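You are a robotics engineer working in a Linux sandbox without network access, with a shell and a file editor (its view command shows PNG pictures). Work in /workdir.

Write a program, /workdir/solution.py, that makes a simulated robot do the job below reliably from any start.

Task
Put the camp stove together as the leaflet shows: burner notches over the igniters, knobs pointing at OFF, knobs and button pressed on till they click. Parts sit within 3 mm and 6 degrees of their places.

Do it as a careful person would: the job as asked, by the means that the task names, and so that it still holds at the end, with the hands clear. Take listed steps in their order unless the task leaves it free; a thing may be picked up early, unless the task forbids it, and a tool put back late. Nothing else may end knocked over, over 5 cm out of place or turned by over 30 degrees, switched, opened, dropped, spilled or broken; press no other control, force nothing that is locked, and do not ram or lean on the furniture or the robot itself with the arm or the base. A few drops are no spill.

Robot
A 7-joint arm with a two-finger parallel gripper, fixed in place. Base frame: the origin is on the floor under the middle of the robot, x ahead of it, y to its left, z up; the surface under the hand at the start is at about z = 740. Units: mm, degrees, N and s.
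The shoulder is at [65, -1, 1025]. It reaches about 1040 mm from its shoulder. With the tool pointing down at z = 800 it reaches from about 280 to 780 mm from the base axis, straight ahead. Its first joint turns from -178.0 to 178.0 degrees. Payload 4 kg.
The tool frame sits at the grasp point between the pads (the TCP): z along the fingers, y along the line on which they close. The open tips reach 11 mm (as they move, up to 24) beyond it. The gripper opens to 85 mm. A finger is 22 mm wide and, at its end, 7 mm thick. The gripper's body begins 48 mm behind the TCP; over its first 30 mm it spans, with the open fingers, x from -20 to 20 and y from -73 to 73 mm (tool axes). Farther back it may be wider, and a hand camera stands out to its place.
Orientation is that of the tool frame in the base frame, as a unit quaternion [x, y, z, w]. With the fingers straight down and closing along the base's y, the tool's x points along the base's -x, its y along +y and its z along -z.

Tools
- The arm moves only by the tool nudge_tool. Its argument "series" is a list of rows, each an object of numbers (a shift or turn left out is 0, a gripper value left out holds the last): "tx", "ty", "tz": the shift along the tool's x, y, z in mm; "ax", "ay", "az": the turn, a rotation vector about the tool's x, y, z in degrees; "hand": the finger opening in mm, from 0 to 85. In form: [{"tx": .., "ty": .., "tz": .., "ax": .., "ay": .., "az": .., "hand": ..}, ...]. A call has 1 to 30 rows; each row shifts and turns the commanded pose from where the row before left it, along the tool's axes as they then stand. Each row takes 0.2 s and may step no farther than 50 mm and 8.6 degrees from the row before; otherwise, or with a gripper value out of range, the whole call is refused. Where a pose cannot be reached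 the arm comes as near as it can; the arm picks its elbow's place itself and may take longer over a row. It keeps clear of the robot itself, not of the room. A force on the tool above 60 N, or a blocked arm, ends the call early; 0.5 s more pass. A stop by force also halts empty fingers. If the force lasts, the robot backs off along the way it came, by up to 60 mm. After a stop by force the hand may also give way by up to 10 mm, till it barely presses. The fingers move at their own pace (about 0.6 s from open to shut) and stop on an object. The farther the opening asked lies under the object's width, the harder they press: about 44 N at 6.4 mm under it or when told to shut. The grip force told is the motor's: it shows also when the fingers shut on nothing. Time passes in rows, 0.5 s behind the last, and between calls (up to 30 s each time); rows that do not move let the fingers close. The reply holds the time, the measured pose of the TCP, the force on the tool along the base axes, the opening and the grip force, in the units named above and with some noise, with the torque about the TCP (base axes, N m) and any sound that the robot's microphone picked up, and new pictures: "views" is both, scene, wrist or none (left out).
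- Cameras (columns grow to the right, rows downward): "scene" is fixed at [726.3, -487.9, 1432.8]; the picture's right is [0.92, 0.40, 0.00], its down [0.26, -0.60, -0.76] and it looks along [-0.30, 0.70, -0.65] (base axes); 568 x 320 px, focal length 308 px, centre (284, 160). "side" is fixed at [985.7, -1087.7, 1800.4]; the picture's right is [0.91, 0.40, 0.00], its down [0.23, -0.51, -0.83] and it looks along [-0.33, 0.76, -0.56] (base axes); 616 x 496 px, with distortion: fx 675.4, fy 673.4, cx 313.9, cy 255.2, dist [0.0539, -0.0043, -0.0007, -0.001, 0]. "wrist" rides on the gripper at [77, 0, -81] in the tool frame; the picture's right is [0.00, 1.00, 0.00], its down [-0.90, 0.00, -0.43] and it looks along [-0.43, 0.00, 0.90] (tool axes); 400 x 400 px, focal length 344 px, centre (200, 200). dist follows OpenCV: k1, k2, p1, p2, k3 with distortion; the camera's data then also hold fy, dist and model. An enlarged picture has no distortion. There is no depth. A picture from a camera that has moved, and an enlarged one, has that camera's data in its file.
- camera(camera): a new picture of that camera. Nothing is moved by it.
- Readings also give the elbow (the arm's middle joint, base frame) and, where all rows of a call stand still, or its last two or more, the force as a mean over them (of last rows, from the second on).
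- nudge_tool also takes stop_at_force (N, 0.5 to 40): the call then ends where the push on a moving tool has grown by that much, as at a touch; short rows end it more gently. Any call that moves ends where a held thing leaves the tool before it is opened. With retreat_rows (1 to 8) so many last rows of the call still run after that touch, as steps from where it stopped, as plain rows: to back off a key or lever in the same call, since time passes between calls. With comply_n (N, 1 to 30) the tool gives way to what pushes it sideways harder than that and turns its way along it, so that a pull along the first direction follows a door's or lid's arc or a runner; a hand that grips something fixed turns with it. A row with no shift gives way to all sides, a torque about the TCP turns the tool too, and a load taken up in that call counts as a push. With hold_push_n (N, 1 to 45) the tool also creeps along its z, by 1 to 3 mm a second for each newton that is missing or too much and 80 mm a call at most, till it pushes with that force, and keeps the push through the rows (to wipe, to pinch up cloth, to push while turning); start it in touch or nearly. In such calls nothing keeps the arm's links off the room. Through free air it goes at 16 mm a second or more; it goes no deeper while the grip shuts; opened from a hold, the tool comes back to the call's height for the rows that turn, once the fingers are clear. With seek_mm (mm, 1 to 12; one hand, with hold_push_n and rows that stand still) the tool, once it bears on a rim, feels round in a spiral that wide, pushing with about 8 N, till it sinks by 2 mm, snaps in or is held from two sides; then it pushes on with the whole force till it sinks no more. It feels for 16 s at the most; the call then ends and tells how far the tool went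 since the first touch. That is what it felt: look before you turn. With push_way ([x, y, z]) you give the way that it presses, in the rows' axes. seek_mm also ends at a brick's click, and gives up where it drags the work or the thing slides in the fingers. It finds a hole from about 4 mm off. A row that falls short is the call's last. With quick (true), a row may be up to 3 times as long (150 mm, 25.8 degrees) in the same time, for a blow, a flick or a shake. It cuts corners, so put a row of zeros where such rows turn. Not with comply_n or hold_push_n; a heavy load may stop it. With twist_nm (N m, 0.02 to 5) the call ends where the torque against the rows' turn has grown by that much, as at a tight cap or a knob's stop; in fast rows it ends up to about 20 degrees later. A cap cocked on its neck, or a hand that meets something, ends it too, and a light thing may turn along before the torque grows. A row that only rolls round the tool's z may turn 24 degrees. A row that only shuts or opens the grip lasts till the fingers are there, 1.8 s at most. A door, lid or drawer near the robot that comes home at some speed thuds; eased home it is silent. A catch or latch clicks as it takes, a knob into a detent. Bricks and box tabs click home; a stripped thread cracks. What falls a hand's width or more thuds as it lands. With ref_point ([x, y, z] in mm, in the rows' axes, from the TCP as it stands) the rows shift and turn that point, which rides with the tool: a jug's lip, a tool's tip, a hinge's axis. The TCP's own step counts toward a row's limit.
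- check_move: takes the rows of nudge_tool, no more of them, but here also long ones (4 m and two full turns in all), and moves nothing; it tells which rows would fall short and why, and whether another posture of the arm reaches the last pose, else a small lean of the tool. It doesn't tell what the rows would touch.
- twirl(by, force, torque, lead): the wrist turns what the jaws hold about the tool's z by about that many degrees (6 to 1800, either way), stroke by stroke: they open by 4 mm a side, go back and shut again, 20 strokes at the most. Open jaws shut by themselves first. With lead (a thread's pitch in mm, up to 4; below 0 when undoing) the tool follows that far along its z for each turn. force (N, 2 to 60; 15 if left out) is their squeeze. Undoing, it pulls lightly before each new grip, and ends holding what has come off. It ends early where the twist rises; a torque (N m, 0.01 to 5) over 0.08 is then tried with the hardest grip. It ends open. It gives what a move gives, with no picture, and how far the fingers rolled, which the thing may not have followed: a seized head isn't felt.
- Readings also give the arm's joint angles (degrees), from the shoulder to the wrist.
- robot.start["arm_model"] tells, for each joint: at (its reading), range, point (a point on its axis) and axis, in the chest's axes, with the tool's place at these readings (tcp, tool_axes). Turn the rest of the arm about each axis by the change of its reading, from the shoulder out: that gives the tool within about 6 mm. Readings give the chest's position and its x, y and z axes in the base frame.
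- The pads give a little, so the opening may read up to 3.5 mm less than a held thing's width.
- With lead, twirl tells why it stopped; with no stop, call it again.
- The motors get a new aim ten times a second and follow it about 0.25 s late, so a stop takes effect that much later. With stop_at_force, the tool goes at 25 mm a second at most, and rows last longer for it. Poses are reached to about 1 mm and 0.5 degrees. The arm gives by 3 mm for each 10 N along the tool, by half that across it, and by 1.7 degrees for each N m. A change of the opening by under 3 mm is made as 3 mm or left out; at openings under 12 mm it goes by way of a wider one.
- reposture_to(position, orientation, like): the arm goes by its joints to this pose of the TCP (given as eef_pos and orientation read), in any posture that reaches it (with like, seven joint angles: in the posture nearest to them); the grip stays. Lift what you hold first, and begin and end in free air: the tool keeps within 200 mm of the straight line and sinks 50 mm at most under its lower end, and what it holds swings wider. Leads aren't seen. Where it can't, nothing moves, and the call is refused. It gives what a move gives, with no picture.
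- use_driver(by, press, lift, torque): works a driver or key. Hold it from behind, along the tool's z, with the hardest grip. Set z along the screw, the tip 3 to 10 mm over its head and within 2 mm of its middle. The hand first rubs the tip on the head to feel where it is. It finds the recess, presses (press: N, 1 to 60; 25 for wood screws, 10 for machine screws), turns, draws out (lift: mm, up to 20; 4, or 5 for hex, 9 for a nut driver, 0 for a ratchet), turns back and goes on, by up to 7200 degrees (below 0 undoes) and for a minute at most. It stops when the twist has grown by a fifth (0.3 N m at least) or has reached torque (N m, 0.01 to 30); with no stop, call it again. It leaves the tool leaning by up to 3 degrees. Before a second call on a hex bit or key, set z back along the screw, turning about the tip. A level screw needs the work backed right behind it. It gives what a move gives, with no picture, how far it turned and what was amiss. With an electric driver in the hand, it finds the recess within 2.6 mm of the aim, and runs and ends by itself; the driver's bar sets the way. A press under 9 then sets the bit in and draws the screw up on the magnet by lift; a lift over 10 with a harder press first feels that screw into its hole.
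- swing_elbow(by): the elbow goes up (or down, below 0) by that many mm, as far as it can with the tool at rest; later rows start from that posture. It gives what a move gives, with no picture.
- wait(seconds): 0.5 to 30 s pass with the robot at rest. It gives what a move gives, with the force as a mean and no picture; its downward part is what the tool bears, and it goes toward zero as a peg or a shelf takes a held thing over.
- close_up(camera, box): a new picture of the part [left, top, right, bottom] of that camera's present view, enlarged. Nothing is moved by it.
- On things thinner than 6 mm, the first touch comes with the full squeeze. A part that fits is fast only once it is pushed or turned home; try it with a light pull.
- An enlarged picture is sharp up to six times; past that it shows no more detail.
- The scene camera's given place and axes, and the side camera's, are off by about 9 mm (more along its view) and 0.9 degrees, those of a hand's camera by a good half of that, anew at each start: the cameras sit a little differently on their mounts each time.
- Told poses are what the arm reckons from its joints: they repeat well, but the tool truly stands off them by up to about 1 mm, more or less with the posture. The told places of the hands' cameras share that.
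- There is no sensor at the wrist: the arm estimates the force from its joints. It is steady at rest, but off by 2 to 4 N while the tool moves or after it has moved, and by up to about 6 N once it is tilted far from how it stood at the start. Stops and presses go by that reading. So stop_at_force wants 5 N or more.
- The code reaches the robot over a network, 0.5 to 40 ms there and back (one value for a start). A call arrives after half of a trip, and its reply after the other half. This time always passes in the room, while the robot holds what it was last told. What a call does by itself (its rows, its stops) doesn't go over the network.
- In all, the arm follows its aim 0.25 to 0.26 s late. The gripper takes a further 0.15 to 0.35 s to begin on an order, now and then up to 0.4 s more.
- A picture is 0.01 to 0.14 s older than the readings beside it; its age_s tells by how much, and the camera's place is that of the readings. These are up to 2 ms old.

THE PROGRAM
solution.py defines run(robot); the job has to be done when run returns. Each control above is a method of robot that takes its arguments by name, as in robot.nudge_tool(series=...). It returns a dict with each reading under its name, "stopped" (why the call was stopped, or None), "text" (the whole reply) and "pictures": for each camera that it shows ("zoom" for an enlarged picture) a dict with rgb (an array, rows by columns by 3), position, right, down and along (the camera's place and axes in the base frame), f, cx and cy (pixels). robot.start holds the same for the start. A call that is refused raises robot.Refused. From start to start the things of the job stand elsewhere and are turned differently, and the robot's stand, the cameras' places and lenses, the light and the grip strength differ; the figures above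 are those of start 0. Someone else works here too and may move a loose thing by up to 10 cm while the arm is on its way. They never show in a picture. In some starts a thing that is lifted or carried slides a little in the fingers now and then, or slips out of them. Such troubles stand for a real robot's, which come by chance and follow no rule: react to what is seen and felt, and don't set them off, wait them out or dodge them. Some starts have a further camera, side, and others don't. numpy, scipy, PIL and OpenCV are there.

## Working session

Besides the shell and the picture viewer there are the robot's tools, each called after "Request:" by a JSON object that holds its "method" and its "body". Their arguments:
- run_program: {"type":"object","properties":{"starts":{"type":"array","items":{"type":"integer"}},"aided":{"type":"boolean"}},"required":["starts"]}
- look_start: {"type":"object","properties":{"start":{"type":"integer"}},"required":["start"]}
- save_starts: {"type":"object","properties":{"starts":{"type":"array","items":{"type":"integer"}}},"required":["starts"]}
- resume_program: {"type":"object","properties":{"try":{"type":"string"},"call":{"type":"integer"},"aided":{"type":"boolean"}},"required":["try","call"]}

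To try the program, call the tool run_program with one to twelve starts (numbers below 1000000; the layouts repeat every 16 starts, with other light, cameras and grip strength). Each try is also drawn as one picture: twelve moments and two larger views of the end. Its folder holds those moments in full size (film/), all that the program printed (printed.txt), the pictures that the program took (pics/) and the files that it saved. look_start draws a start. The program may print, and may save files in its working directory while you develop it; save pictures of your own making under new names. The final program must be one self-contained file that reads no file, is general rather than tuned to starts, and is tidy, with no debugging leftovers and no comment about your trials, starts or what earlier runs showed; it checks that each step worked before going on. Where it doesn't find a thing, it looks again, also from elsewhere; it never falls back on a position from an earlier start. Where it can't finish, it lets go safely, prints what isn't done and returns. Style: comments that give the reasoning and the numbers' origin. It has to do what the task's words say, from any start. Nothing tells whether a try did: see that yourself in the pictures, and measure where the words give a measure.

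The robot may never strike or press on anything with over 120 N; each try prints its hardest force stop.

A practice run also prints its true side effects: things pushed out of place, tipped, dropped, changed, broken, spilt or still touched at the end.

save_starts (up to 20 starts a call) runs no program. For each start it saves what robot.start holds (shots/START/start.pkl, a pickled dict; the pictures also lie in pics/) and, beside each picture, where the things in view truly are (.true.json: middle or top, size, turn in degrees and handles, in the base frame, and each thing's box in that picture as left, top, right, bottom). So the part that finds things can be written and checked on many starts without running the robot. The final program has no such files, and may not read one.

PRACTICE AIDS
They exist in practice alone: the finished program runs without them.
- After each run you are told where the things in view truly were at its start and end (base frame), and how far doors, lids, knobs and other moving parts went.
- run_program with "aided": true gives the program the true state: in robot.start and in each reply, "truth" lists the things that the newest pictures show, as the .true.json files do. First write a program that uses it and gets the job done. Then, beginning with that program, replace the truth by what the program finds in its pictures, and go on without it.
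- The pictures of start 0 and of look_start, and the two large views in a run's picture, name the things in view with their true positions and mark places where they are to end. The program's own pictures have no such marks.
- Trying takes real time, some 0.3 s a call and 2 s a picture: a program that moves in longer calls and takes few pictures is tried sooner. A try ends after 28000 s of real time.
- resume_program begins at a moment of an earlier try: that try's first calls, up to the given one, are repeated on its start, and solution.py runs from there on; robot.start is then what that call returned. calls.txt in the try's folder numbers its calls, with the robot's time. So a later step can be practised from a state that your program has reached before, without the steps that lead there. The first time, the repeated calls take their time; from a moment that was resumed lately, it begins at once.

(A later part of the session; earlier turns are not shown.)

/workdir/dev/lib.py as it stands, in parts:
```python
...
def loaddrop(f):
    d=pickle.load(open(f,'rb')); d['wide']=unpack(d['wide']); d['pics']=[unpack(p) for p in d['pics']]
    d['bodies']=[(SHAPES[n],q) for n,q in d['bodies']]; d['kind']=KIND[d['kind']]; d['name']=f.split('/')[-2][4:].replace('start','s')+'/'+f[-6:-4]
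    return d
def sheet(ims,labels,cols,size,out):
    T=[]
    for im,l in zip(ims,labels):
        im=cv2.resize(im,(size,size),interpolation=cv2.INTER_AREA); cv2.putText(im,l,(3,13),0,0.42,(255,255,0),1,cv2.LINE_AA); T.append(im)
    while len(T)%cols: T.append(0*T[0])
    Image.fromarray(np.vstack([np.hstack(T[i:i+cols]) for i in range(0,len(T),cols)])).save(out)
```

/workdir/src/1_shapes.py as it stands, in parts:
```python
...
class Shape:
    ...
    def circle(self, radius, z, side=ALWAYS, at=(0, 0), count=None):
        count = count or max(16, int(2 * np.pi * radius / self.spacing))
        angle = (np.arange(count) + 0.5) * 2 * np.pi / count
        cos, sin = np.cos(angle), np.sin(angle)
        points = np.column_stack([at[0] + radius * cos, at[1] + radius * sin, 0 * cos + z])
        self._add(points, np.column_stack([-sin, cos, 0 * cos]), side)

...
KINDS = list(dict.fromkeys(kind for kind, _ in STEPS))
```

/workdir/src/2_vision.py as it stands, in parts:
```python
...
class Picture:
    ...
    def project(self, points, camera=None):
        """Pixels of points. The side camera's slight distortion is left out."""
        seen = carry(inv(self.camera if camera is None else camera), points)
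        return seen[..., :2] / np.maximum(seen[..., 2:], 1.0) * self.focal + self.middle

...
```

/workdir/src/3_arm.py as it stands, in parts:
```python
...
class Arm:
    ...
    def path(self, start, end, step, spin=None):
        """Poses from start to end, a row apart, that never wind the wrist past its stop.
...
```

```bash
cd /workdir; cat src/4_scene.py
```

```text
# ------------------------------------------------------------------ what lies where

TABLE_Z = 740.0  # as the task tells it
SAFE_HEIGHT = 150.0  # of the fingertips over the table: 40 mm above seated pan supports
STANDING = (5, 5, 0.01, 0.01, 0.01, 5)  # the doubt of a thing that stands on a known level
FREE = (5, 5, 3, 4, 4, 5)  # and of one that may be raised or tilted


def on_table(pose):
    """The upright pose on the table that lies under a pose."""
    return level((*pose[:2, 3], TABLE_Z), yaw_of(pose))


class Part:
    """A part: where it was last seen, or its pose in the hand, or its pose on the stove."""

    def __init__(self, bench, kind, pose, merit):
        self.bench, self.kind, self.seen, self.merit = bench, kind, pose, merit
        self.in_hand = self.on_stove = None
        self.clicked = False

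    @property
    def pose(self):
        if self.in_hand is not None:
            return self.bench.arm.pose @ self.in_hand
        return self.seen if self.on_stove is None else self.bench.stove @ self.on_stove

    @pose.setter
    def pose(self, pose):
        self.seen = pose

    @property
    def points(self):
        return carry(self.pose, self.kind.shape.points)

    @property
    def standing(self):
        """Whether it stands upright on the table."""
        return abs(self.pose[2, 3] - TABLE_Z) < 0.5 and tilt_of(self.pose) < 0.5

    def overlaps(self, other):
        apart = norm(self.pose[:2, 3] - other.pose[:2, 3])
        return apart < 0.8 * (self.kind.radius + other.kind.radius)


class Bench:
    """The stove, the parts round it, and the ways of looking at them."""

    def __init__(self, arm):
        self.arm = arm
        self.stove = None
        self.front = None
        self.calibrated = False
        self.parts = []
        self.footprints = []  # points round the parts that have stood on the table

    def bodies(self, *without):
        """The (shape, pose) of the stove and all parts but the given ones."""
        return [(STOVE, self.stove)] + [(part.kind.shape, part.pose) for part in self.parts
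                                        if part not in without]

    def trespass(self, pose):
        """How far the hand and wrist stick out of the space that the job takes up.

        Leaflets stand 55 mm or more behind the stove, and a wall may run beside the table,
        so only the space over the stove and the parts is known to be free.
        """
        if self.front is None:
            return 0.0
        into = inv(self.front)
        low, high = np.array([-520.0, -np.inf]), np.array([520.0, STOVE_HALF[1] + 35])
        for part in self.parts:
            middle = carry(into, part.pose[:3, 3])[:2]
            low = np.minimum(low, middle - max(part.kind.radius, 50))
            high = np.maximum(high, middle + max(part.kind.radius, 50))
        points = carry(into @ pose, hand_shape(40).points)[:, :2]
        return max(0.0, (low - points).max(), (points - high).max())

    def cost(self, pose, rise=0.0):
        """How awkward a tool pose is for the room and for the arm, there and rise mm higher."""
        strain = self.arm.strain(pose)
        if rise and np.isfinite(strain):
            strain = (strain + self.arm.strain(shifted(pose, UP * rise))) / 2
        return strain + (self.trespass(pose) / 15) ** 2 if np.isfinite(strain) else strain

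    def room(self, points, part):
        """The least distance of some points from all bodies but a part's."""
        return min(shape.distance(carry(inv(at), points)) for shape, at in self.bodies(part))

    def crowding(self, pose, opening, part=None, least=1.5):
        """A cost for the hand's nearness to things other than the part that it takes."""
        points = carry(pose, hand_shape(round(opening)).points)
        room = self.room(points, part)
        if room < least or points[:, 2].min() < TABLE_Z + 1:
            return np.inf
        return (max(0.0, 12 - room) / 5) ** 2

    def free_spots(self, part):
        """(room, place) of the emptiest spots between the places where parts have stood."""
        outline = cv2.convexHull(np.float32(self.footprints))
        radius, spots = part.kind.radius, []
        for place in carry(self.front, grid(steps(520, 30), range(-330, 61, 30), [0])):
            if cv2.pointPolygonTest(outline, place[:2].tolist(), True) > max(radius, 35):
                spots.append((self.room([place + 5 * UP, place + 20 * UP], part) - radius, place))
        return sorted((spot for spot in spots if spot[0] > 8), key=lambda spot: -spot[0])

    def carrying_height(self, part):
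        """The level on which a part's underside clears everything else by 20 mm."""
        tops = [other.points[:, 2].max() for other in self.parts if other is not part]
        return max(tops + [TABLE_Z + STEM_TOP]) + 20

    def held(self):
        return next((part for part in self.parts if part.in_hand is not None), None)

    def travel(self, pose, opening=None):
        """Go to a pose by a way on which the hand and its load clear everything."""
        arm, held = self.arm, self.held()
        floor = TABLE_Z + SAFE_HEIGHT + tip_depth(0) + (held.kind.radius if held else 0)

        def lifted(low):
            return arm.within_reach(shifted(low, UP * max(0.0, floor - low[2, 3])))

        if arm.pose[2, 3] < floor - 5:
            arm.move(lifted(arm.pose))
        arm.move(lifted(pose), opening=None if held else opening)
        if abs(arm.reading['joint angles'][2]) > 40 and not held:
            arm.raise_elbow(lifted(pose))
        if pose[2, 3] < floor:
            arm.move(pose, 30)

    def viewpoint(self, target, distance, spin=None, slant=0.0):
        """A tool pose whose camera has target in its middle, about slant off the vertical.

        spin is the wished yaw of the tool from the arm's direction; else the present one.
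        """
        outward = azimuth(target - self.arm.shoulder)
        pull = 1 / 60 if spin is None else 1 / 20
        spin = self.arm.reading['joint angles'][6] if spin is None else spin
        options = []
        for turn, tilt, share in grid(range(-160, 161, 20), (-10, 0, 12, 25, 35, 45), (1, 0.85)):
            pose = pointing_down((0, 0, 0), outward + turn, tilt)
            camera = pose @ CAMERA
            pose[:3, 3] = target - share * distance * camera[:3, 2] - camera[:3, 3]
            askew = (CAMERA_TILT - tilt - slant) / 12
            cost = self.cost(pose) + askew ** 2 + abs(turn - spin) * pull + 10 * (1 - share)
            options.append((cost, pose))
        cost, pose = min(options, key=lambda option: option[0])
        if not np.isfinite(cost):
            raise Trouble('a place is too far away to be looked at')
        return pose

    def look(self, target, distance, spin=None, slant=0.0):
        """Go to a viewpoint, with the fingers wide open and so out of the picture's middle."""
        self.travel(self.viewpoint(np.array(target, float), distance, spin, slant), 85)

    # ---- the stove

    def fit_stove(self, guesses, picture, span, turn):
        """The stove's pose in a picture, up to span mm and turn degrees from a guess."""
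        def bodies(stove):
            return [(part.kind.shape, part.pose if part.on_stove is None else stove @ part.on_stove)
                    for part in self.parts]

        _, pose = search(STOVE, guesses, picture, bodies(self.stove), span, turn)
        if not self.calibrated:  # the stove then seems too high or too low, and tilted
            return refine(STOVE, pose, [picture], [], (20, 20, 20, 2, 2, 3),
                          (6, 4, 2.5, 1.5, 1, 0.6, 0.6))
        fit, expected = Fit(pose), on_table(pose)
        for window in (2.0, 1.2, 0.6, 0.4, 0.4):
            fit = refine(STOVE, fit.pose, [picture], bodies(fit.pose), (9, 9, 1, 0.1, 0.1, 3),
                         [window], expected)
        return fit

    def stove_below(self, place, spin=0):
        """Look down on a place; the stove's pose and the picture if it stands there."""
        self.look((*place[:2], TABLE_Z + STOVE_TOP), 430, spin)
        picture = self.arm.picture()
        for _, pose in green_plates(picture, picture.ground(TABLE_Z), 420, TABLE_Z, 5):
            for depth in (0,) if self.calibrated else (0, -14, 14, -28, 28):
                guesses = [pose @ level((0, 0, depth), yaw) for yaw in (0, 180)]
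                fit = self.fit_stove(guesses, picture, 24, 4)
                if fit.quality > 0.5:
                    return fit.pose, picture
        return None

    def find_stove(self):
        """Look down on the green plate that the cameras show on the table ahead.

        A wall may stand beside the table, so until a plate shows, the hand only turns on
        the spot to look from elsewhere.
        """
        arm = self.arm
        place = arm.pose[:3, 3]
        for spin in (90, 0, -90):
            self.travel(pointing_down(place, azimuth(place - arm.shoulder) + spin), 85)
            plates = [plate for camera in arm.robot.start['pictures']
                      for plate in green_plates(arm.picture(camera), (0, 0), 1000, TABLE_Z, 10)
                      if plate[1][0, 3] > STOVE_HALF[0] and norm(plate[1][:2, 3]) < 900]
            if plates:
                _, pose = max(plates, key=lambda plate: plate[0])
                found = self.stove_below(pose[:3, 3], spin - 90 if spin > -90 else 90)
                if found:
                    return found
        raise Trouble('the stove was not found')

    def stand_stove(self, pose):
        """Note the stove's pose, and the same turned so that its -y faces the robot."""
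        away = pose[:3, 1] @ (pose[:3, 3] - self.arm.shoulder) > 0
        self.stove, self.front = pose, pose @ level(yaw=0 if away else 180)

    def track_stove(self):
        """Measure the stove from where the hand is; if it has moved, find it from above."""
        fit = self.fit_stove([self.stove], self.arm.picture(), 4, 0)
        if fit.quality > 0.45:
            self.stove = fit.pose
            return
        found = self.stove_below(self.stove[:3, 3])
        if found:
            self.stand_stove(found[0])
        raise Trouble('the stove was not where it had been seen')

    def fit_mount(self, views):
        """Find the mount with which all (picture, pose in its camera) show one level stove."""
        marks = grid((-100, 100), (-80, 80), [STOVE_TOP])

        def placed(values):
            return frame(values[:3], values[3:6]), level((*values[6:8], TABLE_Z), values[8])

        def misses(values):
            mount, stove = placed(values)
            gaps = [carry(picture.told @ mount @ seen, marks) - carry(stove, marks)
                    for picture, seen in views]
            return np.append(gaps, values[:6] / MOUNT_DOUBT)

        first = views[0][0].told @ views[0][1]
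        guess = [0] * 6 + [*first[:2, 3], yaw_of(first)]
        self.arm.mount, stove = placed(least_squares(misses, guess, loss='soft_l1').x)
        self.stand_stove(stove)

    def calibrate(self):
        """Fit the hand camera's mount to views of the stove from above and from all round."""
        pose, picture = self.find_stove()
        views = [(picture, inv(picture.camera) @ pose)]
        self.fit_mount(views)
        for x, spin, slant in ((60, -120, 25), (0, 0, 25), (-60, 120, 25)):
            self.look(carry(self.front, (x, -30, STOVE_TOP)), 290, spin, slant)
            picture = self.arm.picture()
            fit = self.fit_stove([self.stove], picture, 24, 2)
            if fit.quality < 0.5:
                raise Trouble('the stove was not where it had been seen')
            views.append((picture, inv(picture.camera) @ fit.pose))
            self.fit_mount(views)
        pictures = [picture for picture, _ in views]
        pictures[0].mount = self.arm.mount
        fit = refine(STOVE, self.stove, pictures, [], (20, 20, 0.05, 0.03, 0.03, 3),
                     (3, 2, 1, 0.6, 0.6), mount_too=True)
        if fit.quality < 0.45:
            raise Trouble('the views of the stove did not agree')
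        self.arm.mount, self.calibrated = pictures[0].mount, True
        self.stand_stove(fit.pose)

    # ---- the loose parts

    def loose(self, kind=None):
        return [part for part in self.parts
                if part.on_stove is None and part.in_hand is None and kind in (None, part.kind)]

    def sightings(self, picture):
        """The parts that stand on the table in a picture, the clearest first."""
        bodies, seen = self.bodies(*self.loose()), []
        for score, kind, place in spot_rings(picture, KINDS, TABLE_Z, bodies):
            if not has_look(picture, kind, place) or STOVE.distance(
                    carry(inv(self.stove), place[None] + UP)) < 0.8 * kind.radius:
                continue
            guesses = [level(place, yaw) for yaw in range(0, kind.period or 1, kind.period // 36 or 1)]
            agreement, pose = rank_poses(kind.shape, guesses, grid(steps(2, 1), steps(2, 1), [0]),
                                         picture, bodies, 1.0)[0]
            fit = refine(kind.shape, pose, [picture], bodies, STANDING, (1.5, 1.0, 0.6))
            seen.append(Part(self, kind, fit.pose, (score + agreement + fit.quality) / 3))
        clearest = []
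        for part in sorted(seen, key=lambda part: -part.merit):
            if part.merit > 0.5 and not any(part.overlaps(other) for other in clearest):
                clearest.append(part)
        return clearest

    def note(self, picture):
        """Bring the loose parts up to date with a picture."""
        for part in self.loose():
            shape, bodies = part.kind.shape, self.bodies(part)
            if (picture.unhidden(part.points, bodies).mean() > 0.9 and
                    refine(shape, part.pose, [picture], bodies, STANDING, (2, 1, 0.6)).quality < 0.4):
                self.parts.remove(part)
        for seen in self.sightings(picture):
            rivals = [part for part in self.loose() if part.overlaps(seen)]
            if all(seen.merit > part.merit or (seen.merit > 0.6 and part.kind is seen.kind)
                   for part in rivals):
                self.parts = [part for part in self.parts if part not in rivals] + [seen]
                if seen.merit > 0.65:
                    self.footprints += seen.points[::5, :2].tolist()

    def survey(self, enough, shift=0.0):
        """Look round the stove's sides and front, from 400 mm up, until enough() holds."""
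        for x, y in ((-370, 40), (-400, -180), (-130, -200), (130, -200), (410, -180), (390, 40)):
            if enough():
                return
            self.look(carry(self.front, (x + np.sign(x) * shift, y - shift / 2, 0)), 400, spin=0)
            self.note(self.arm.picture())
```

```bash
cd /workdir; cat src/5_plan.py src/6_job.py
```

```text
# ------------------------------------------------------------------ choosing a grasp

TILTS = (0, 8, 16, 23, 30, 36, -8, -16, -23, -30)
APPROACH = 40.0  # how high over its final pose the hand stops for a last look


def cheapest(options, *costs):
    """Of some (cost, thing), the cheapest thing after more costs are added; None if none will do.

    The costs are slow to work out, so each is added only while a thing can still win.
    """
    queue = [(cost, 0, index) for index, (cost, _) in enumerate(options) if np.isfinite(cost)]
    heapq.heapify(queue)
    while queue:
        total, added, index = heapq.heappop(queue)
        if added == len(costs):
            return options[index][1]
        total += costs[added](options[index][1])
        if np.isfinite(total):
            heapq.heappush(queue, (total, added + 1, index))
    return None


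def at_end(which, cost):
    """A cost of one of two poses, worked out once for each pose however often it comes up."""
    known = {}

    def remembered(ends):
        key = (np.round(ends[which], 2) + 0.0).tobytes()
        if key not in known:
            known[key] = cost(ends[which])
        return known[key]

    return remembered


def grip_pose(kind, x, y, yaw, tilt):
    """The tool's pose in a part's frame, with the pads' lowest corner on the band's floor.

    The tool tilts about the line on which it closes, so the pads stay upright. The more
    it tilts, the nearer that corner comes to the grip, where the pads would else be short.
    """
    pose, side = pointing_down((0, 0, 0), yaw, tilt), -PAD_HALF if tilt > 0 else PAD_HALF
    corner = carry(pose, (side, 0, tip_depth(kind.width)))
    beside = side * (1 - abs(tilt) / 60) * level(yaw=yaw)[:3, 0]
    return shifted(pose, (x, y, kind.band[0]) + beside - corner)


def wide_opening(kind):
    """7 mm to spare on either side; the inner finger then still clears a bowl's cone."""
    return kind.width + 14


def choose_grasp(bench, part, goals):
    """The easiest grip with which a part is taken and set down at a goal, or None.

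    Parts at the table's far end are only reached with a tilted hand, and the last joint
    cannot turn all round, so taking and setting down have to be planned together.
    """
    kind, arm, options = part.kind, bench.arm, []
    lift = UP * (bench.carrying_height(part) - part.pose[2, 3])
    for (x, y, yaw, extra), tilt in itertools.product(kind.grips, TILTS):
        grip = grip_pose(kind, x, y, yaw, tilt)
        options += [((tilt / 16) ** 2 + abs(wrap(yaw_of(goal) - yaw_of(part.pose))) / 300 + extra,
                     (part.pose @ grip, goal @ grip)) for goal in goals]

    def way_cost(ends):
        way = arm.path(shifted(ends[0], lift), shifted(ends[1], UP * APPROACH), 45)
        return min(8.0, max(bench.cost(pose) for pose in way[::2])) / 4

    ends = cheapest(options,
                    at_end(0, lambda take: bench.cost(take, lift[2])),
                    at_end(1, lambda put: bench.cost(put, APPROACH)),
                    at_end(0, lambda take: bench.crowding(take, wide_opening(kind), part)),
                    at_end(1, lambda put: bench.crowding(put, kind.width + 8, part)), way_cost)
    return None if ends is None else inv(part.pose) @ ends[0]


def choose_goal(bench, part, goals):
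    """The goal that the hand reaches most easily with a part as it now holds it, or None."""
    puts = [goal @ inv(part.in_hand) for goal in goals]
    # The fingertips may touch down a little before the part; the hand stops at a touch.
    put = cheapest([(norm(turn_of(inv(bench.arm.pose) @ put)) / 100, put) for put in puts],
                   lambda put: 2 * bench.cost(put, APPROACH),
                   lambda put: bench.crowding(put, part.kind.width + 8, part, least=-2))
    return None if put is None else put @ part.in_hand


def hand_tilt(pose):
    """The tilt of pointing_down that a tool pose has."""
    return np.degrees(np.arctan2(pose[2, 0], -pose[2, 2]))


def choose_pinch(bench, part):
    """A grip for a part that lies anyhow, which lets the hand turn it far towards upright.

    The hand turns it about the line on which the fingers close. Near the table the camera
    and the wrist let it tilt from about -35 to 55 degrees, so one turn may not be enough.
    """
    kind, options = part.kind, []
    for (x, y, yaw, extra), lean in itertools.product(kind.grips, range(-180, 180, 6)):
        take = part.pose @ pointing_down((x, y, np.mean(kind.band)), yaw, lean)
        tilt = hand_tilt(take)
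        if abs(take[2, 1]) > 0.5 or not -45 < tilt < 65:
            continue
        spot = frame((0.15 * tilt, 0, 5 - tip_depth(kind.width)))  # near the pads' lowest corner
        left = max(0, -30 - lean, lean - 50)
        options += [(left / 6 + (tilt / 30) ** 2 + 10 * abs(take[2, 1]) + extra / 4 + rise / 2,
                     shifted(take @ spot, UP * rise)) for rise in (0, 2, 4)]
    take = cheapest(options, lambda take: bench.cost(take, 150),
                    lambda take: bench.crowding(take, wide_opening(kind)))
    return None if take is None else inv(part.pose) @ take


def choose_rest(bench, part):
    """The tool pose that stands a held part on a free spot, as nearly upright as it can be."""
    kind, options = part.kind, []
    lean, spots = hand_tilt(inv(part.in_hand)), bench.free_spots(part)
    for tilt in [lean] + list(range(-50, 81, 5)):
        pose = pointing_down((0, 0, 0), 0, tilt)
        points = carry(pose @ part.in_hand, kind.shape.points)
        # Where the hand reaches lower than the part, the part has to fall the last bit.
        bottom = points[:, 2].min()
        fall = max(0.0, bottom + 2 - carry(pose, hand_shape(round(kind.width)).points)[:, 2].min())
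        pose = shifted(pose, (*-points[:, :2].mean(0), fall - bottom))
        if fall < 20:
            options += [(abs(lean - tilt) / 6 + fall / 4 + max(0, 60 - room) / 15,
                         level(place, yaw) @ pose) for room, place in spots[:40] for yaw in ALL_ROUND]
    return cheapest(options, lambda put: bench.cost(put, 150),
                    lambda put: bench.crowding(put, kind.width + 8, part))


# ----------------------------------------------------------------------------- the job

TRIES = 8
CLEAR_Z = TABLE_Z + 250  # where the hand ends, well above the 110 mm of the finished stove


def misfit(kind, off):
    """What is wrong with a part that stands at off from its place, or None.

    The task allows 3 mm and 6 degrees. A part that hangs on something is 6 mm or more too
    high at one side, while a single picture tells heights to about 2 mm.
    """
    aside, turned = norm(off[:2, 3]), abs(wrap(yaw_of(off), kind.period)) if kind.period else 0
    high = off[2, 3] + kind.radius * np.sin(np.radians(tilt_of(off)))
    if aside > 2.6 or turned > 4.5 or high > 4.5:
        return 'it sat %.1f mm aside, %.1f mm high and %.1f degrees turned' % (aside, high, turned)
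    return None


class Job:
    """Fetches the parts one by one and puts them on the stove."""

    def __init__(self, robot):
        self.arm = Arm(robot)
        self.bench = Bench(self.arm)
        self.placed = {}  # the part that was put on in each step
        self.done = set()  # the steps whose part has been seen to sit rightly

    def persist(self, name, tries, action):
        """Try an action until it works out."""
        for tried in range(1, tries + 1):
            try:
                return action()
            except (Trouble, self.arm.robot.Refused) as trouble:
                print('%s, try %d: %s' % (name, tried, trouble))
        raise Trouble('%s, after %d tries' % (name, tries))

    def prepare(self):
        """Bring the elbow up, find the stove, calibrate on it and note where the parts lie."""
        arm, bench = self.arm, self.bench
        outward = azimuth(arm.pose[:3, 3] - arm.shoulder)
        arm.raise_elbow(pointing_down(arm.pose[:3, 3], outward + 90))
        self.persist('finding the stove', 3, bench.calibrate)
        bench.survey(lambda: False)

    # ---- finding a part

    def locate(self, kind, seat):
        """The loose part of a kind that lies nearest to its seat, freshly seen from above."""
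        arm, bench = self.arm, self.bench
        for attempt in range(6):
            if not bench.loose(kind):
                bench.survey(lambda: bench.loose(kind), shift=70.0 * (attempt % 3))
                continue
            home = carry(bench.stove, (*seat, 0))
            part = min(bench.loose(kind), key=lambda part: norm(part.pose[:3, 3] - home))
            place = part.pose[:3, 3]
            if not part.standing:
                if self.triangulate(part):
                    return part
                bench.parts.remove(part)
            bench.look(place, 330)
            bench.note(arm.picture())
            near = [part for part in bench.loose(kind) if norm(part.pose[:3, 3] - place) < 15]
            if near and self.inspect(near[0], kind.period / 2):
                return near[0]
            bench.parts = [part for part in bench.parts if part not in near]
        raise Trouble('it was not found')

    def inspect(self, part, turn):
        """Measure a loose part in an enlarged picture; False if it is not there.

        Its height and tilt are known better than one picture tells them and are kept. They
        are set free only to judge the match, which a slight error of scale would spoil.
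        """
        shape, bodies = part.kind.shape, self.bench.bodies(part)
        picture = self.arm.close_up(part.points, 9)
        best = Fit(part.pose)
        for span in (4, 16):
            _, pose = search(shape, [part.pose], picture, bodies, span, turn)
            fit = refine(shape, pose, [picture], bodies, STANDING)
            fit.quality = refine(shape, fit.pose, [picture], bodies, FREE, (0.6, 0.35)).quality
            best = max(best, fit, key=lambda fit: fit.quality)
            if best.quality > 0.7:
                break
        if best.quality > 0.5:
            part.pose = best.pose
        return best.quality > 0.5

    def triangulate(self, part):
        """Measure a part that may be raised or tilted from two sides; False if it is not there."""
        arm, bench, kind = self.arm, self.bench, part.kind
        bodies, pictures = bench.bodies(part), []
        for spin in (-70, 70):
            bench.look(part.pose[:3, 3], 220 + kind.radius, spin, slant=20)
            pictures.append(arm.close_up(part.points, 14))
        fits = [refine(kind.shape, pose, pictures, bodies, FREE, (4, 2, 1.2, 0.8, 0.5, 0.5))
                for pose in [part.pose] + [search(kind.shape, [part.pose], picture, bodies, 10,
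                                                  min(15, kind.period))[1] for picture in pictures]]
        fit = max(fits, key=lambda fit: fit.quality)
        if fit.quality > 0.4:
            part.pose = fit.pose
        return fit.quality > 0.4

    # ---- taking it

    def take(self, part, grip):
        """Close the fingers on a part, with the tool at a pose in the part's frame."""
        arm, bench, kind = self.arm, self.bench, part.kind
        if grip is None:
            raise Trouble('the hand could not get at it')
        planned = part.pose @ grip
        back = UP - planned[2, 1] * planned[:3, 1]  # upwards, between the planes of the pads
        bench.travel(shifted(planned, back * APPROACH), wide_opening(kind))
        # Someone may have moved it while the hand was on its way.
        there = self.inspect(part, min(6.0, kind.period))
        target = part.pose @ grip
        if not there or norm(target[:3, 3] - planned[:3, 3]) > 6:
            raise Trouble('it was no longer where it had been seen')
        arm.move(shifted(target, back * (kind.height + 8)), 15)
        if arm.feel(target, 4):
            raise Trouble('the fingers met something on their way down')
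        arm.grip(0)
        part.in_hand = inv(arm.pose) @ part.pose
        self.check_hold(part)

    def holds(self, part):
        """The pads give, so the opening may read up to 3.5 mm under the width."""
        width, squeeze = part.kind.width, self.arm.reading['gripper_force']
        return max(0.8, width - 4) < self.arm.opening < width + 4 and squeeze > 10

    def check_hold(self, part):
        if not self.holds(part):
            raise Trouble('the fingers stood at %.1f mm, not at its width' % self.arm.opening)

    # ---- carrying it

    @staticmethod
    def pads(part):
        """The pose of the spot that the pads pinch, in a held part's frame."""
        return inv(part.in_hand) @ frame((0, 0, tip_depth(part.kind.width) - 5))

    def measure_held(self, part):
        """Find out how a part sits between the pads, where it can slide, swing and sag."""
        arm, kind, shape, pads = self.arm, part.kind, part.kind.shape, self.pads(part)
        self.check_hold(part)
        picture = arm.close_up(part.points, 10)
        expected = picture.tool @ part.in_hand
        best = Fit(expected)
        # A part that is held by a thin wall sags sideways; a disc rolls between the pads.
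        sags, rolls = 18 * (kind.width < 4), 24 * (kind.period == 360)
        for slide, sag, swing, roll in ((2, 0, 4, rolls), (3, sags, 6, 0), (10, 0, 30, 0),
                                        (8, sags, 14, rolls)):
            guesses = [expected @ pads @ frame(turn=(x, y, 0)) @ inv(pads) @ level(yaw=z)
                       for x, y, z in grid(steps(sag, 2), steps(swing, 2), steps(roll, 3))]
            step = max(0.6, slide / 12)
            shifts = grid(steps(slide, step), [0], steps(slide, step)) @ picture.tool[:3, :3].T
            ranked = rank_poses(shape, guesses, shifts, picture, [], step)
            fits = [refine(shape, pose, [picture], [], (3, 0.8, 1.5, 2, 3, 3), windows, axes=pads)
                    for pose in [expected] + [pose for _, pose in ranked[:3]]
                    for windows in ((2, 1.2, 0.6, 0.35, 0.35), (0.8, 0.5, 0.35, 0.35))]
            best = max([best] + fits, key=lambda fit: round(fit.quality, 2))
            if best.quality > 0.68:
                break
        if best.quality < 0.45:
            raise Trouble('it could not be made out in the fingers')
        part.in_hand = inv(picture.tool) @ best.pose

    def aim(self, part, goal, rise=0.0):
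        """The tool pose that holds a part rise mm over a goal."""
        return shifted(goal @ inv(part.in_hand), UP * rise)

    def carry_over(self, part, goals, aside=(0,)):
        """Lift a part and carry it over everything to the easiest goal, which is returned."""
        arm, bench = self.arm, self.bench
        height = bench.carrying_height(part)
        rise = height - part.points[:, 2].min()
        if rise > 2:
            arm.move(arm.within_reach(shifted(arm.pose, UP * rise)), 20)
        self.check_hold(part)
        goal = choose_goal(bench, part, goals)
        if goal is None:
            raise Trouble('the hand could not set it down as it held it')
        over = self.aim(part, goal, height - goal[2, 3])
        back = -level(yaw=yaw_of(over))[:3, 0]
        arm.move(min((shifted(over, back * far) for far in aside),
                     key=lambda pose: min(bench.cost(pose), 99) // 3), 35)
        return goal

    def release(self, part):
        arm = self.arm
        part.pose, part.in_hand = part.pose, None
        arm.grip(part.kind.width + 8)
        arm.move(arm.within_reach(shifted(arm.pose, UP * APPROACH)), 12)

    def empty_hand(self):
        """Stand what the hand holds on the table, or note where it was lost."""
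        arm, bench, part = self.arm, self.bench, self.bench.held()
        if part is None:
            return
        arm.nudge([{}, {}])
        if self.holds(part):
            put = choose_rest(bench, part)
            if put is None:
                raise Trouble('there was no free spot to set it down on')
            bench.travel(shifted(put, UP * 25))
            arm.feel(shifted(put, UP * -8), 3)
        self.release(part)
        part.pose = on_table(part.pose)

    # ---- putting it on

    def seats(self, kind, seat):
        """All poses in which a kind of part sits rightly on its seat."""
        return [self.bench.stove @ level((*seat, kind.seat_z), yaw)
                for yaw in range(0, 360, kind.period or 15)]

    def put_on(self, part, seat):
        """Bring a held part to its seat, feel it home and let go of it."""
        arm, bench, kind = self.arm, self.bench, part.kind
        # It stops short of the seat at first, so that the camera sees the seat past it.
        self.carry_over(part, self.seats(kind, seat), aside=(40, 20, 0))
        self.measure_held(part)
        bench.track_stove()
        goal = self.carry_over(part, self.seats(kind, seat))
        arm.move(self.aim(part, goal, kind.lead + 8), 12)
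        self.measure_held(part)
        arm.clicked = False
        arm.feel(self.aim(part, goal, kind.lead + 3), 4)
        arm.feel(self.aim(part, goal, -3), 2)
        if not self.is_down(part, goal):
            arm.push(10, seek_mm=4)
            if not self.is_down(part, goal):
                raise Trouble('it did not go down on to its seat')
        part.on_stove, part.clicked = inv(bench.stove) @ goal, arm.clicked
        self.release(part)

    def press(self, part):
        """Press a part on until it clicks, from above: between the pads it would slide."""
        arm, bench, kind = self.arm, self.bench, part.kind
        options = []
        for turn, tilt in grid(steps(90, 15), TILTS):
            # A tilted hand presses with the lower edge of its shut fingertips.
            pose = pointing_down((0, 0, 0), yaw_of(arm.pose) + turn, tilt)
            edge = carry(pose, (-np.sign(tilt) * PAD_HALF, 0, tip_depth(0)))
            pose = shifted(pose, carry(part.pose, UP * (kind.height + 5)) - edge)
            options.append((bench.cost(pose) + (tilt / 12) ** 2 + abs(turn) / 60, pose))
        _, pose = min(options, key=lambda option: option[0])
        arm.move(shifted(pose, UP * 10), 15, opening=0)
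        arm.feel(shifted(pose, UP * -5), 3)
        # Push fits take 30 N at most; the push grows in steps so that it is no harder.
        for force in (14, 20, 26, 32, 38):
            if not arm.clicked:
                arm.push(force)
        part.clicked = arm.clicked
        arm.move(arm.within_reach(shifted(pose, UP * APPROACH)), 12)
        if not part.clicked:
            part.pose, part.on_stove = part.pose, None
            raise Trouble('it did not click')

    def is_down(self, part, goal):
        """Whether a held part has come down, judged at the pads since it may hinge there."""
        self.measure_held(part)
        off, pads = inv(goal) @ part.pose, self.pads(part)[:3, 3]
        return norm(off[:2, 3]) < 3.5 and (carry(off, pads) - pads)[2] < 4.5

    def verify(self, part):
        """Look at a part that has been let go; if it is not in its place it counts as loose."""
        arm, bench, kind, goal = self.arm, self.bench, part.kind, part.on_stove
        bench.look(part.pose[:3, 3], 240 + kind.radius)
        bench.track_stove()
        home, bodies = part.pose, bench.bodies(part)
        picture = arm.close_up(carry(home, kind.shape.points), 10)
        _, pose = search(kind.shape, [home], picture, bodies, 5, min(10, kind.period))
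        fit = refine(kind.shape, pose, [picture], bodies, (5, 5, 2, 1.5, 1.5, 5))
        if fit.quality > 0.5 and not misfit(kind, inv(home) @ fit.pose):
            return
        # Before it is taken off again, two more views have to bear that out.
        part.pose, part.on_stove = fit.pose if fit.quality > 0.5 else home, None
        if not self.triangulate(part):
            raise Trouble('it was not seen in its place')
        if misfit(kind, inv(home) @ part.pose):
            raise Trouble(misfit(kind, inv(home) @ part.pose))
        part.on_stove = goal

    def install(self, step):
        """Get a step's part on to its seat, or just look at it if it is there already."""
        kind, seat = step
        self.done.discard(step)
        self.empty_hand()
        part = self.placed.get(step)
        if part is None or part.on_stove is None:
            part = self.locate(kind, seat)
            upright = tilt_of(part.pose) < 20
            grip = choose_grasp(self.bench, part, self.seats(kind, seat)) if upright else None
            if grip is None:
                self.take(part, choose_pinch(self.bench, part))
                raise Trouble('it has to be stood on a free spot first')
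            self.take(part, grip)
            self.put_on(part, seat)
            self.placed[step] = part
        if kind.clicks and not part.clicked:
            self.press(part)
        self.verify(part)
        self.done.add(step)

    def assemble(self):
        self.prepare()
        # What lies on top is looked at twice, since later steps may have disturbed it.
        for step in STEPS + STEPS[4:]:
            self.persist(step[0].name, TRIES, lambda: self.install(step))

    def withdraw(self):
        """Stand whatever the hand still holds on the table, and lift the hand clear."""
        arm = self.arm
        self.persist('letting go', 3, self.empty_hand)
        arm.move(arm.within_reach(shifted(arm.pose, UP * max(0, CLEAR_Z - arm.pose[2, 3]))))


def run(robot):
    job = Job(robot)
    for stage in (job.assemble, job.withdraw):
        try:
            stage()
        except (Trouble, robot.Refused) as trouble:
            print('Given up: %s.' % trouble)
    missing = [kind.name for kind, seat in STEPS if (kind, seat) not in job.done]
    print('Not put on: %s.' % ', '.join(missing) if missing else 'The stove is put together.')
```

```bash
cd /workdir; cat dev/fall.py dev/lib.py dev/dbg.py dev/drops.py dev/mk.sh dev/score.py; ls runs | tail -30
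```

```text
import sys; sys.path.insert(0,'/workdir/dev')
from lib import *
np.set_printoptions(precision=2,suppress=True,linewidth=200)
LOOSE=(8,8,15,15,15,15)
def lying(kind, picture, place, levels):
    shape=kind.shape.round_part()
    step = 15 if kind.radius<40 else 9
    eye=picture.camera[:3,3]
    guesses=[]
    for tilt in range(0,181,step):
        for heading in np.linspace(0,360,1+int(360*np.sin(np.radians(tilt))/step),endpoint=False):
            pose=level(yaw=heading)@frame(turn=(0,tilt,0))@frame(-UP*kind.height/2)
            low=carry(pose,kind.shape.points)[:,2].min()
            for z in levels:
                guesses.append(shifted(pose,eye+(place-eye)*(z-low-eye[2])/(place[2]-eye[2])))
    tol=0.8+kind.radius/40
    span=6+kind.radius/4
    ranked=rank_poses(shape,guesses,grid(steps(span,tol*1.3),steps(span,tol*1.3),[0]),picture,[],tol)
    return ranked
def roll(kind,pose,picture,bodies):
    if not kind.period: return pose
    r=rank_poses(kind.shape,[pose@level(yaw=y) for y in np.arange(0,kind.period,kind.period/40)],np.zeros((1,3)),picture,bodies,1.2)
    return r[0][1] if r else pose
def solve(d,rng):
    kind=d['kind']; pics=d['pics']; bodies=d['bodies']
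    place=d['centre']+np.append(rng.normal(0,3,2),0)
    t0=time.time()
    ranked=lying(kind,pics[0],place,(740,810))
    t1=time.time()
    picked=[]
    for sc,pose in ranked:
        if all(pose[:3,2]@o[:3,2]<0.93 or abs(pose[2,3]-o[2,3])>30 for o in picked): picked.append(pose)
        if len(picked)==10: break
    fits=[]
    rp=kind.shape.round_part()
    for pose in picked:
        f=refine(rp,pose,pics[:1],[],LOOSE,(3,2,1.2,.8))
        f=refine(kind.shape,roll(kind,f.pose,pics[0],[]),pics[:1],[],LOOSE,(1.5,.8,.5))
        fits.append(f)
    t2=time.time()
    out=[]
    for f in fits:
        g=refine(kind.shape,f.pose,pics,bodies,LOOSE,(5,3,2,1.2,.8,.5,.5))
        out.append((g.quality,f.quality,g.pose))
    out.sort(key=lambda o:-o[0])
    return out,(t1-t0,t2-t1,time.time()-t2)
if __name__=='__main__':
    D=[loaddrop(f) for f in sorted(glob.glob(sys.argv[1]))]
    D.sort(key=lambda d:KINDS.index(d['kind']))
    rng=np.random.default_rng(0); ims=[]; L=[]
    for d in D:
        out,t=solve(d,rng); q,q1,pose=out[0]
        rival=[o for o in out if o[2][:3,2]@pose[:3,2]<0.9]
        err=carry(pose,UP*d['kind'].height/2)-d['centre']
        print('%-7s %-18s q %.2f (1 view %.2f best %.2f) tilt %3d err %s rival %.2f/%3d  t %s'%(d['name'],d['kind'].name,q,q1,max(o[1] for o in out),tilt_of(pose),err.round(0),rival[0][0] if rival else 0,tilt_of(rival[0][2]) if rival else 0,np.round(t,1)),flush=True)
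        p=d['pics'][1]; p.rgb=(np.sqrt(p.rgb/255)*255).astype(np.uint8)
        ims.append(draw(p,[(d['kind'].shape,pose)],d['bodies'],1)); L.append(d['name'])
    sheet(ims,L,8,220,'/tmp/m.png')
import glob, json, sys, os, time
import numpy as np
from PIL import Image
src=''.join(open(f).read() for f in sorted(glob.glob('/workdir/src/[1-9]*.py')))
exec(compile(src,'src','exec'))
def load(f):
    d=json.load(open(f[:-4]+'.json')); d['rgb']=np.array(Image.open(f).convert('RGB'))
    return d
def truth(s):
    t={}
    for f in glob.glob(f'/workdir/shots/{s%16}/pics/*.true.json'):
        for x in json.load(open(f))['things']: t[(x['name'],tuple(x['centre']))]=x
    return list(t.values())
def survey_dir(s):
    return '/workdir/runs/006_start0' if s==0 else glob.glob(f'/workdir/runs/00[78]_start{s}')[0]
def survey(s):
    d=survey_dir(s); cal=np.load(d+'/cal.npz')
    return cal,[Picture(load(f),cal['mount'],85) for f in sorted(glob.glob(d+'/pics/*wrist.png'))[-6:]]
def draw(pic,items,bodies=(),scale=2):
    im=cv2.resize(pic.rgb,None,fx=scale,fy=scale,interpolation=cv2.INTER_CUBIC)
    for shape,pose in items:
        which,n=pic.edges(shape,pose,[b for b in bodies if b[0] is not shape])
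        for u in (pic.project(carry(pose,shape.points[which]))+0.5)*scale-0.5:
            cv2.circle(im,(int(round(u[0]*16)),int(round(u[1]*16))),12,(255,0,0),-1,cv2.LINE_AA,4)
    return im
import pickle
SHAPES={k.name:k.shape for k in KINDS}; SHAPES['stove']=STOVE
KIND={k.name:k for k in KINDS}
def loadfit(f):
    d=pickle.load(open(f,'rb')); t=d['told']
    pic=Picture(dict(rgb=cv2.imdecode(d['png'],1),right=t[:3,0],down=t[:3,1],along=t[:3,2],position=t[:3,3],f=d['focal'],cx=d['middle'][0]+.5,cy=d['middle'][1]+.5),d['mount'],d['opening'])
    return d,pic,[(SHAPES[n],q) for n,q in d['bodies']]
def unpack(d):
    t=d['told']
    return Picture(dict(rgb=cv2.imdecode(d['png'],1),right=t[:3,0],down=t[:3,1],along=t[:3,2],position=t[:3,3],f=d['focal'],cx=d['middle'][0]+.5,cy=d['middle'][1]+.5),d['mount'],d['opening'])
def loaddrop(f):
    d=pickle.load(open(f,'rb')); d['wide']=unpack(d['wide']); d['pics']=[unpack(p) for p in d['pics']]
    d['bodies']=[(SHAPES[n],q) for n,q in d['bodies']]; d['kind']=KIND[d['kind']]; d['name']=f.split('/')[-2][4:].replace('start','s')+'/'+f[-6:-4]
    return d
def sheet(ims,labels,cols,size,out):
    T=[]
    for im,l in zip(ims,labels):
        im=cv2.resize(im,(size,size),interpolation=cv2.INTER_AREA); cv2.putText(im,l,(3,13),0,0.42,(255,255,0),1,cv2.LINE_AA); T.append(im)
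    while len(T)%cols: T.append(0*T[0])
    Image.fromarray(np.vstack([np.hstack(T[i:i+cols]) for i in range(0,len(T),cols)])).save(out)


# ======================= development only =======================
import time as _time
np.set_printoptions(precision=2, suppress=True, linewidth=200)
_log = open('log.txt', 'w')
_state = dict(n=0, calls=0, job=None, where='')
def _p(*a):
    print(*a, file=_log, flush=True)
def _d(pose):
    return f'{pose[:3,3]} {turn_of(pose)}'
_refine = refine
_pinit = Picture.__init__
def _pinit2(self, data, mount=np.eye(4), opening=None):
    _pinit(self, data, mount, opening); self.opening_ = opening
Picture.__init__ = _pinit2
_pending = []
def _flush():
    if not _pending: return
    fit, shape, pic, bodies, caller = max(_pending, key=lambda e: round(e[0].quality, 2))
    qs = ' '.join('%.2f' % e[0].quality for e in _pending)
    _pending.clear(); _state['last'] = fit
    _state['n'] += 1
    im = cv2.resize(pic.rgb, None, fx=1.5, fy=1.5, interpolation=cv2.INTER_CUBIC)
    which, n = pic.edges(shape, fit.pose, bodies)
    for u in (pic.project(carry(fit.pose, shape.points[which])) + 0.5) * 1.5 - 0.5:
        cv2.circle(im, (int(round(u[0] * 16)), int(round(u[1] * 16))), 14, (255, 0, 0), -1, cv2.LINE_AA, 4)
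    cv2.imwrite(f"fit_{_state['n']:03d}_{caller}.jpg", im[..., ::-1])
    import pickle
    names = {id(k.shape): k.name for k in KINDS}; names[id(STOVE)] = 'stove'
    pickle.dump(dict(png=cv2.imencode('.png', pic.rgb)[1], told=pic.told, mount=pic.mount, focal=pic.focal, middle=pic.middle, opening=pic.opening_, shape=names[id(shape)], pose=fit.pose, quality=fit.quality, bodies=[(names[id(b)], q) for b, q in bodies], caller=caller), open(f"fit_{_state['n']:03d}.pkl", 'wb'))
    _p(f"      fit {_state['n']} {caller} q={fit.quality:.2f} n={len(which)} ({qs}) spread={fit.spread}")
def refine(shape, pose, pictures, bodies, *a, **k):
    fit = _refine(shape, pose, pictures, bodies, *a, **k)
    import sys
    caller = sys._getframe(1).f_code.co_name
    if caller not in ('sightings', 'note', 'calibrate'):
        if _pending and (_pending[0][2] is not pictures[0] or _pending[0][1] is not shape): _flush()
        _pending.append((fit, shape, pictures[0], bodies, caller))
    return fit
_nudge = Arm.nudge
def _nudge2(self, rows, **o):
    _flush()
    r = _nudge(self, rows, **o)
    t = self.reading
    extra = [k for k in t if k not in ('stopped', 'text', 'clock', 'eef_pos', 'orientation', 'ft_force', 'moment', 'gripper_width', 'gripper_force', 'joint angles', 'elbow', 'chest position', 'chest axes', 'pictures', 'truth') and not k.startswith('joints allow') and k != 'mean force']
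    if r or o or extra or 'reach' in t['text'] or any('hand' in x for x in rows[:1]) and len(rows) <= 3:
        _p(f"      nudge t={t['clock']} {o} pos={t['eef_pos']} F={t['ft_force']} w={t['gripper_width']} gf={t['gripper_force']} stopped={r and r[:110]} {[(k, t[k]) for k in extra]}", t['text'][:300] if 'reach' in t['text'] else '')
    return r
Arm.nudge = _nudge2
_move = Arm.move
def _move2(self, pose, *a, **k):
    import sys
    far = norm(pose[:3,3]-self.pose[:3,3])
    try:
        _move(self, pose, *a, **k)
    finally:
        m = inv(pose) @ self.pose
        if _state.get('moves') or norm(m[:3,3]) > 4: _p(f'        move {sys._getframe(1).f_code.co_name} {far:.0f} miss {_d(m)}')
Arm.move = _move2
_state['moves'] = False
def _wrap(cls, name, after=None):
    f = getattr(cls, name)
    def g(self, *a, **k):
        job = self
        part = a[0] if a and isinstance(a[0], Part) else None
        before = None if part is None or part.in_hand is None else part.in_hand.copy(), job.bench.stove
        _state['fits'] = []
        try:
            r = f(self, *a, **k)
        except Trouble as e:
            _flush()
            _p(f"  !! {name} t={job.arm.reading['clock']}: {e}")
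            raise
        _flush()
        _p(f"  {name} t={job.arm.reading['clock']}", after(job, a, r, before) if after else '')
        return r
    setattr(cls, name, g)
def _heldchange(job, a, r, before):
    h = a[0].in_hand
    return f"change {h[:3,3]-before[0][:3,3]} {turn_of(h @ inv(before[0]))} F={job.arm.reading['ft_force']} w={job.arm.opening}"
_wrap(Job, 'prepare', lambda j, a, r, b: f'stove {_d(j.bench.stove)} mount {_d(j.arm.mount)} parts {len(j.bench.parts)}')
_wrap(Job, 'locate', lambda j, a, r, b: f'===== {r.kind.name} {_d(r.pose)}')
_wrap(Job, 'inspect', lambda j, a, r, b: f'{r} {_d(a[0].pose)}')
_wrap(Job, 'triangulate', lambda j, a, r, b: f'{r} {_d(a[0].pose)}')
_wrap(Job, 'take', lambda j, a, r, b: f"tilt {np.degrees(np.arcsin(j.arm.pose[2,0])):.0f} q={j.arm.reading['joint angles']}")
_wrap(Job, 'measure_held', _heldchange)
_wrap(Job, 'carry_over', lambda j, a, r, b: f"q={j.arm.reading['joint angles']}")
_wrap(Job, 'is_down', lambda j, a, r, b: f'{r} part in goal ' + _d(inv(a[1]) @ a[0].pose))
_wrap(Job, 'put_on', lambda j, a, r, b: f"stove change {_d(inv(b[1]) @ j.bench.stove)}")
_wrap(Job, 'release')
_wrap(Job, 'verify', lambda j, a, r, b: f'{_d(inv(a[0].pose) @ _state["last"].pose)} stove change {_d(inv(b[1]) @ j.bench.stove)}')
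_run = run
def run(robot):
    try:
        _run(robot)
    finally:
        _p('cpu', _time.process_time())
_wrap(Job, 'press')
import pickle
_names = {id(k.shape): k.name for k in KINDS}; _names[id(STOVE)] = 'stove'
def _pack(pic):
    return dict(png=cv2.imencode('.png', pic.rgb)[1], told=pic.told, mount=pic.mount, focal=pic.focal, middle=pic.middle, opening=pic.opening_)
def _truth(job):
    out = []
    for cam in job.arm.robot.start['pictures']:
        r = job.arm.robot.camera(camera=cam)
        out += r.get('truth', [])
    return out
def drop(job, part, seat, mode, rng):
    """Take a part and let it fall. Returns the place under the hand."""
    arm, bench, kind = job.arm, job.bench, part.kind
    if mode == 'flip':
        opts = [(e, part.pose @ grip_pose(kind, x, y, yaw, t)) for x, y, yaw, e in kind.grips for t in (-30,)]
        take = cheapest(opts, lambda t: bench.cost(t, 150), lambda t: bench.crowding(t, wide_opening(kind), part))
        if take is None: mode = 'path'
        else:
            job.take(part, inv(part.pose) @ take)
            opts = []
            for tilt in (rng.choice([60, 75, 85, 85]),):
                pose = pointing_down((0, 0, 0), 0, tilt)
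                pts = carry(pose @ part.in_hand, kind.shape.points)
                low = min(pts[:, 2].min() - 10, carry(pose, hand_shape(40).points)[:, 2].min() - 12)
                pose = shifted(pose, (*-pts[:, :2].mean(0), -low))
                opts += [(max(0, 60 - room) / 15 + rng.random(), level(place, yaw) @ pose) for room, place in bench.free_spots(part)[:40] for yaw in ALL_ROUND]
            put = cheapest(opts, lambda p: bench.cost(p, 150), lambda p: bench.crowding(p, kind.width + 8, part, 6))
            if put is None: mode = 'here'
            else:
                bench.travel(put)
                arm.grip(min(85, kind.width + 20))
    if mode == 'path':
        job.take(part, choose_grasp(bench, part, job.seats(kind, seat)))
    if mode in ('path', 'here'):
        height = bench.carrying_height(part)
        arm.move(arm.within_reach(shifted(arm.pose, UP * (height - part.pose[2, 3]))), 20)
        goal = choose_goal(bench, part, job.seats(kind, seat))
        rows = arm.route(job.aim(part, goal, height - goal[2, 3]), 35) if goal is not None else [{}]
        k = int(len(rows) * rng.uniform(0.1, 0.85))
        rows[k]['hand'] = float(kind.width + 14)
        arm.nudge(rows[:k + 5] + [{}])
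    return mode

def run(robot):
    job = Job(robot); arm, bench = job.arm, job.bench
    rng = np.random.default_rng(int(robot.start['pictures']['scene']['rgb'].sum()) % 100000)
    job.prepare()
    steps_ = list(STEPS)
    if rng.random() < 0.6:
        for step in steps_[:2]: job.persist('x', 3, lambda: job.install(step))
        steps_ = steps_[2:]
    else:
        steps_ = steps_[2:] + steps_[:2]
    steps_.sort(key=lambda s: s[0].radius > 40)
    for n, (kind, seat) in enumerate(steps_):
        try:
            home = carry(bench.stove, (*seat, 0))
            part = min([p for p in bench.loose(kind) if not getattr(p, 'dropped', 0)], key=lambda p: norm(p.pose[:3, 3] - home))
            bench.look(part.pose[:3, 3], 330)
            if not job.inspect(part, kind.period / 2): continue
            others = [p.pose[:3, 3] for p in bench.parts if p is not part and p.kind is kind]
            mode = drop(job, part, seat, 'flip' if rng.random() < 0.55 else 'path', rng)
            place = part.pose[:3, 3].copy()
            part.in_hand = None; bench.parts.remove(part)
            arm.move(arm.within_reach(shifted(arm.pose, UP * 40)), 20)
            bench.look((*place[:2], TABLE_Z), 400)
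            wide = arm.picture()
            T = [t for t in _truth(job) if t['name'].replace('stove ', '') == kind.name and all(norm(np.array(t['centre'][:2]) - o[:2]) > 12 for o in others)]
            if not T: print(kind.name, mode, 'not in view'); continue
            centre = np.array(T[0]['centre'])
            print(n, kind.name, mode, (centre - place)[:2].round(), 'z', centre[2] - 740, T[0].get('size'))
            if norm(centre[:2]) > 950 or centre[2] < 700: continue
            pics = []
            for spin, slant in ((None, 0), (-70, 25), (70, 25)):
                bench.look(centre, 230 + kind.radius, spin, slant)
                pics.append(arm.close_up(centre[None], kind.radius + 22))
            pickle.dump(dict(kind=kind.name, mode=mode, place=place, centre=centre, size=T[0].get('size'), wide=_pack(wide), pics=[_pack(p) for p in pics], front=bench.front,
                             bodies=[(_names[id(b)], q) for b, q in bench.bodies()]), open(f'drop_{n:02d}.pkl', 'wb'))
            ghost = Part(bench, kind, level(centre - UP * kind.height / 2), 1); ghost.dropped = True
            bench.parts.append(ghost)
        except (Trouble, robot.Refused) as e:
            print(n, kind.name, 'trouble', e)
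            if bench.held(): p = bench.held(); job.release(p); p.dropped = True; p.pose = on_table(p.pose)
#!/bin/sh
cd /workdir; cat src/[1-9]*.py dev/dbg.py $1 > solution.py
"""Summarise dev logs of the given run folders."""
import sys,re,glob
for d in sys.argv[1:]:
    L=open(d+'/log.txt').read().split('\n')
    q=[(float(re.search(r'q=([0-9.]+)',l).group(1)),l.split()[1],l.split()[2]) for l in L if l.startswith('      fit ')]
    print(d[5:],'low:',' '.join(f'{n}:{c}:{v}' for v,n,c in q if v<0.62), '| tri',sum('triangulate t' in l for l in L),'seek',sum('seek_mm' in l for l in L))
014_start21
014_start22
014_start23
014_start3
014_start4
014_start6
018_start20
018_start23
018_start5
018_start8
019_start20
019_start23
019_start24
019_start25
019_start26
019_start27
019_start28
019_start29
019_start30
019_start31
019_start32
019_start33
020_start24
020_start28
020_start30
020_start31
021_start0
021_start10
021_start14
021_start5
```

```bash
cd /workdir; cat > dev/w1.py <<'E'
import sys; sys.path.insert(0,'/workdir/dev')
from lib import *
D=[loaddrop(f) for f in sorted(glob.glob('runs/021_*/drop_*.pkl'))]
D.sort(key=lambda d:KINDS.index(d['kind']))
ims=[];L=[]
for d in D[::2]:
    p=d['wide']; im=p.rgb.copy(); u=p.project(d['centre'][None])[0]
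    cv2.circle(im,(int(u[0]),int(u[1])),int(d['kind'].radius*.9+10),(255,0,255),1)
    ims.append(im);L.append(d['name']+' '+d['kind'].name)
sheet(ims,L,5,330,'/tmp/m.png')
E
python3 dev/w1.py
```

```text
(no output)
```

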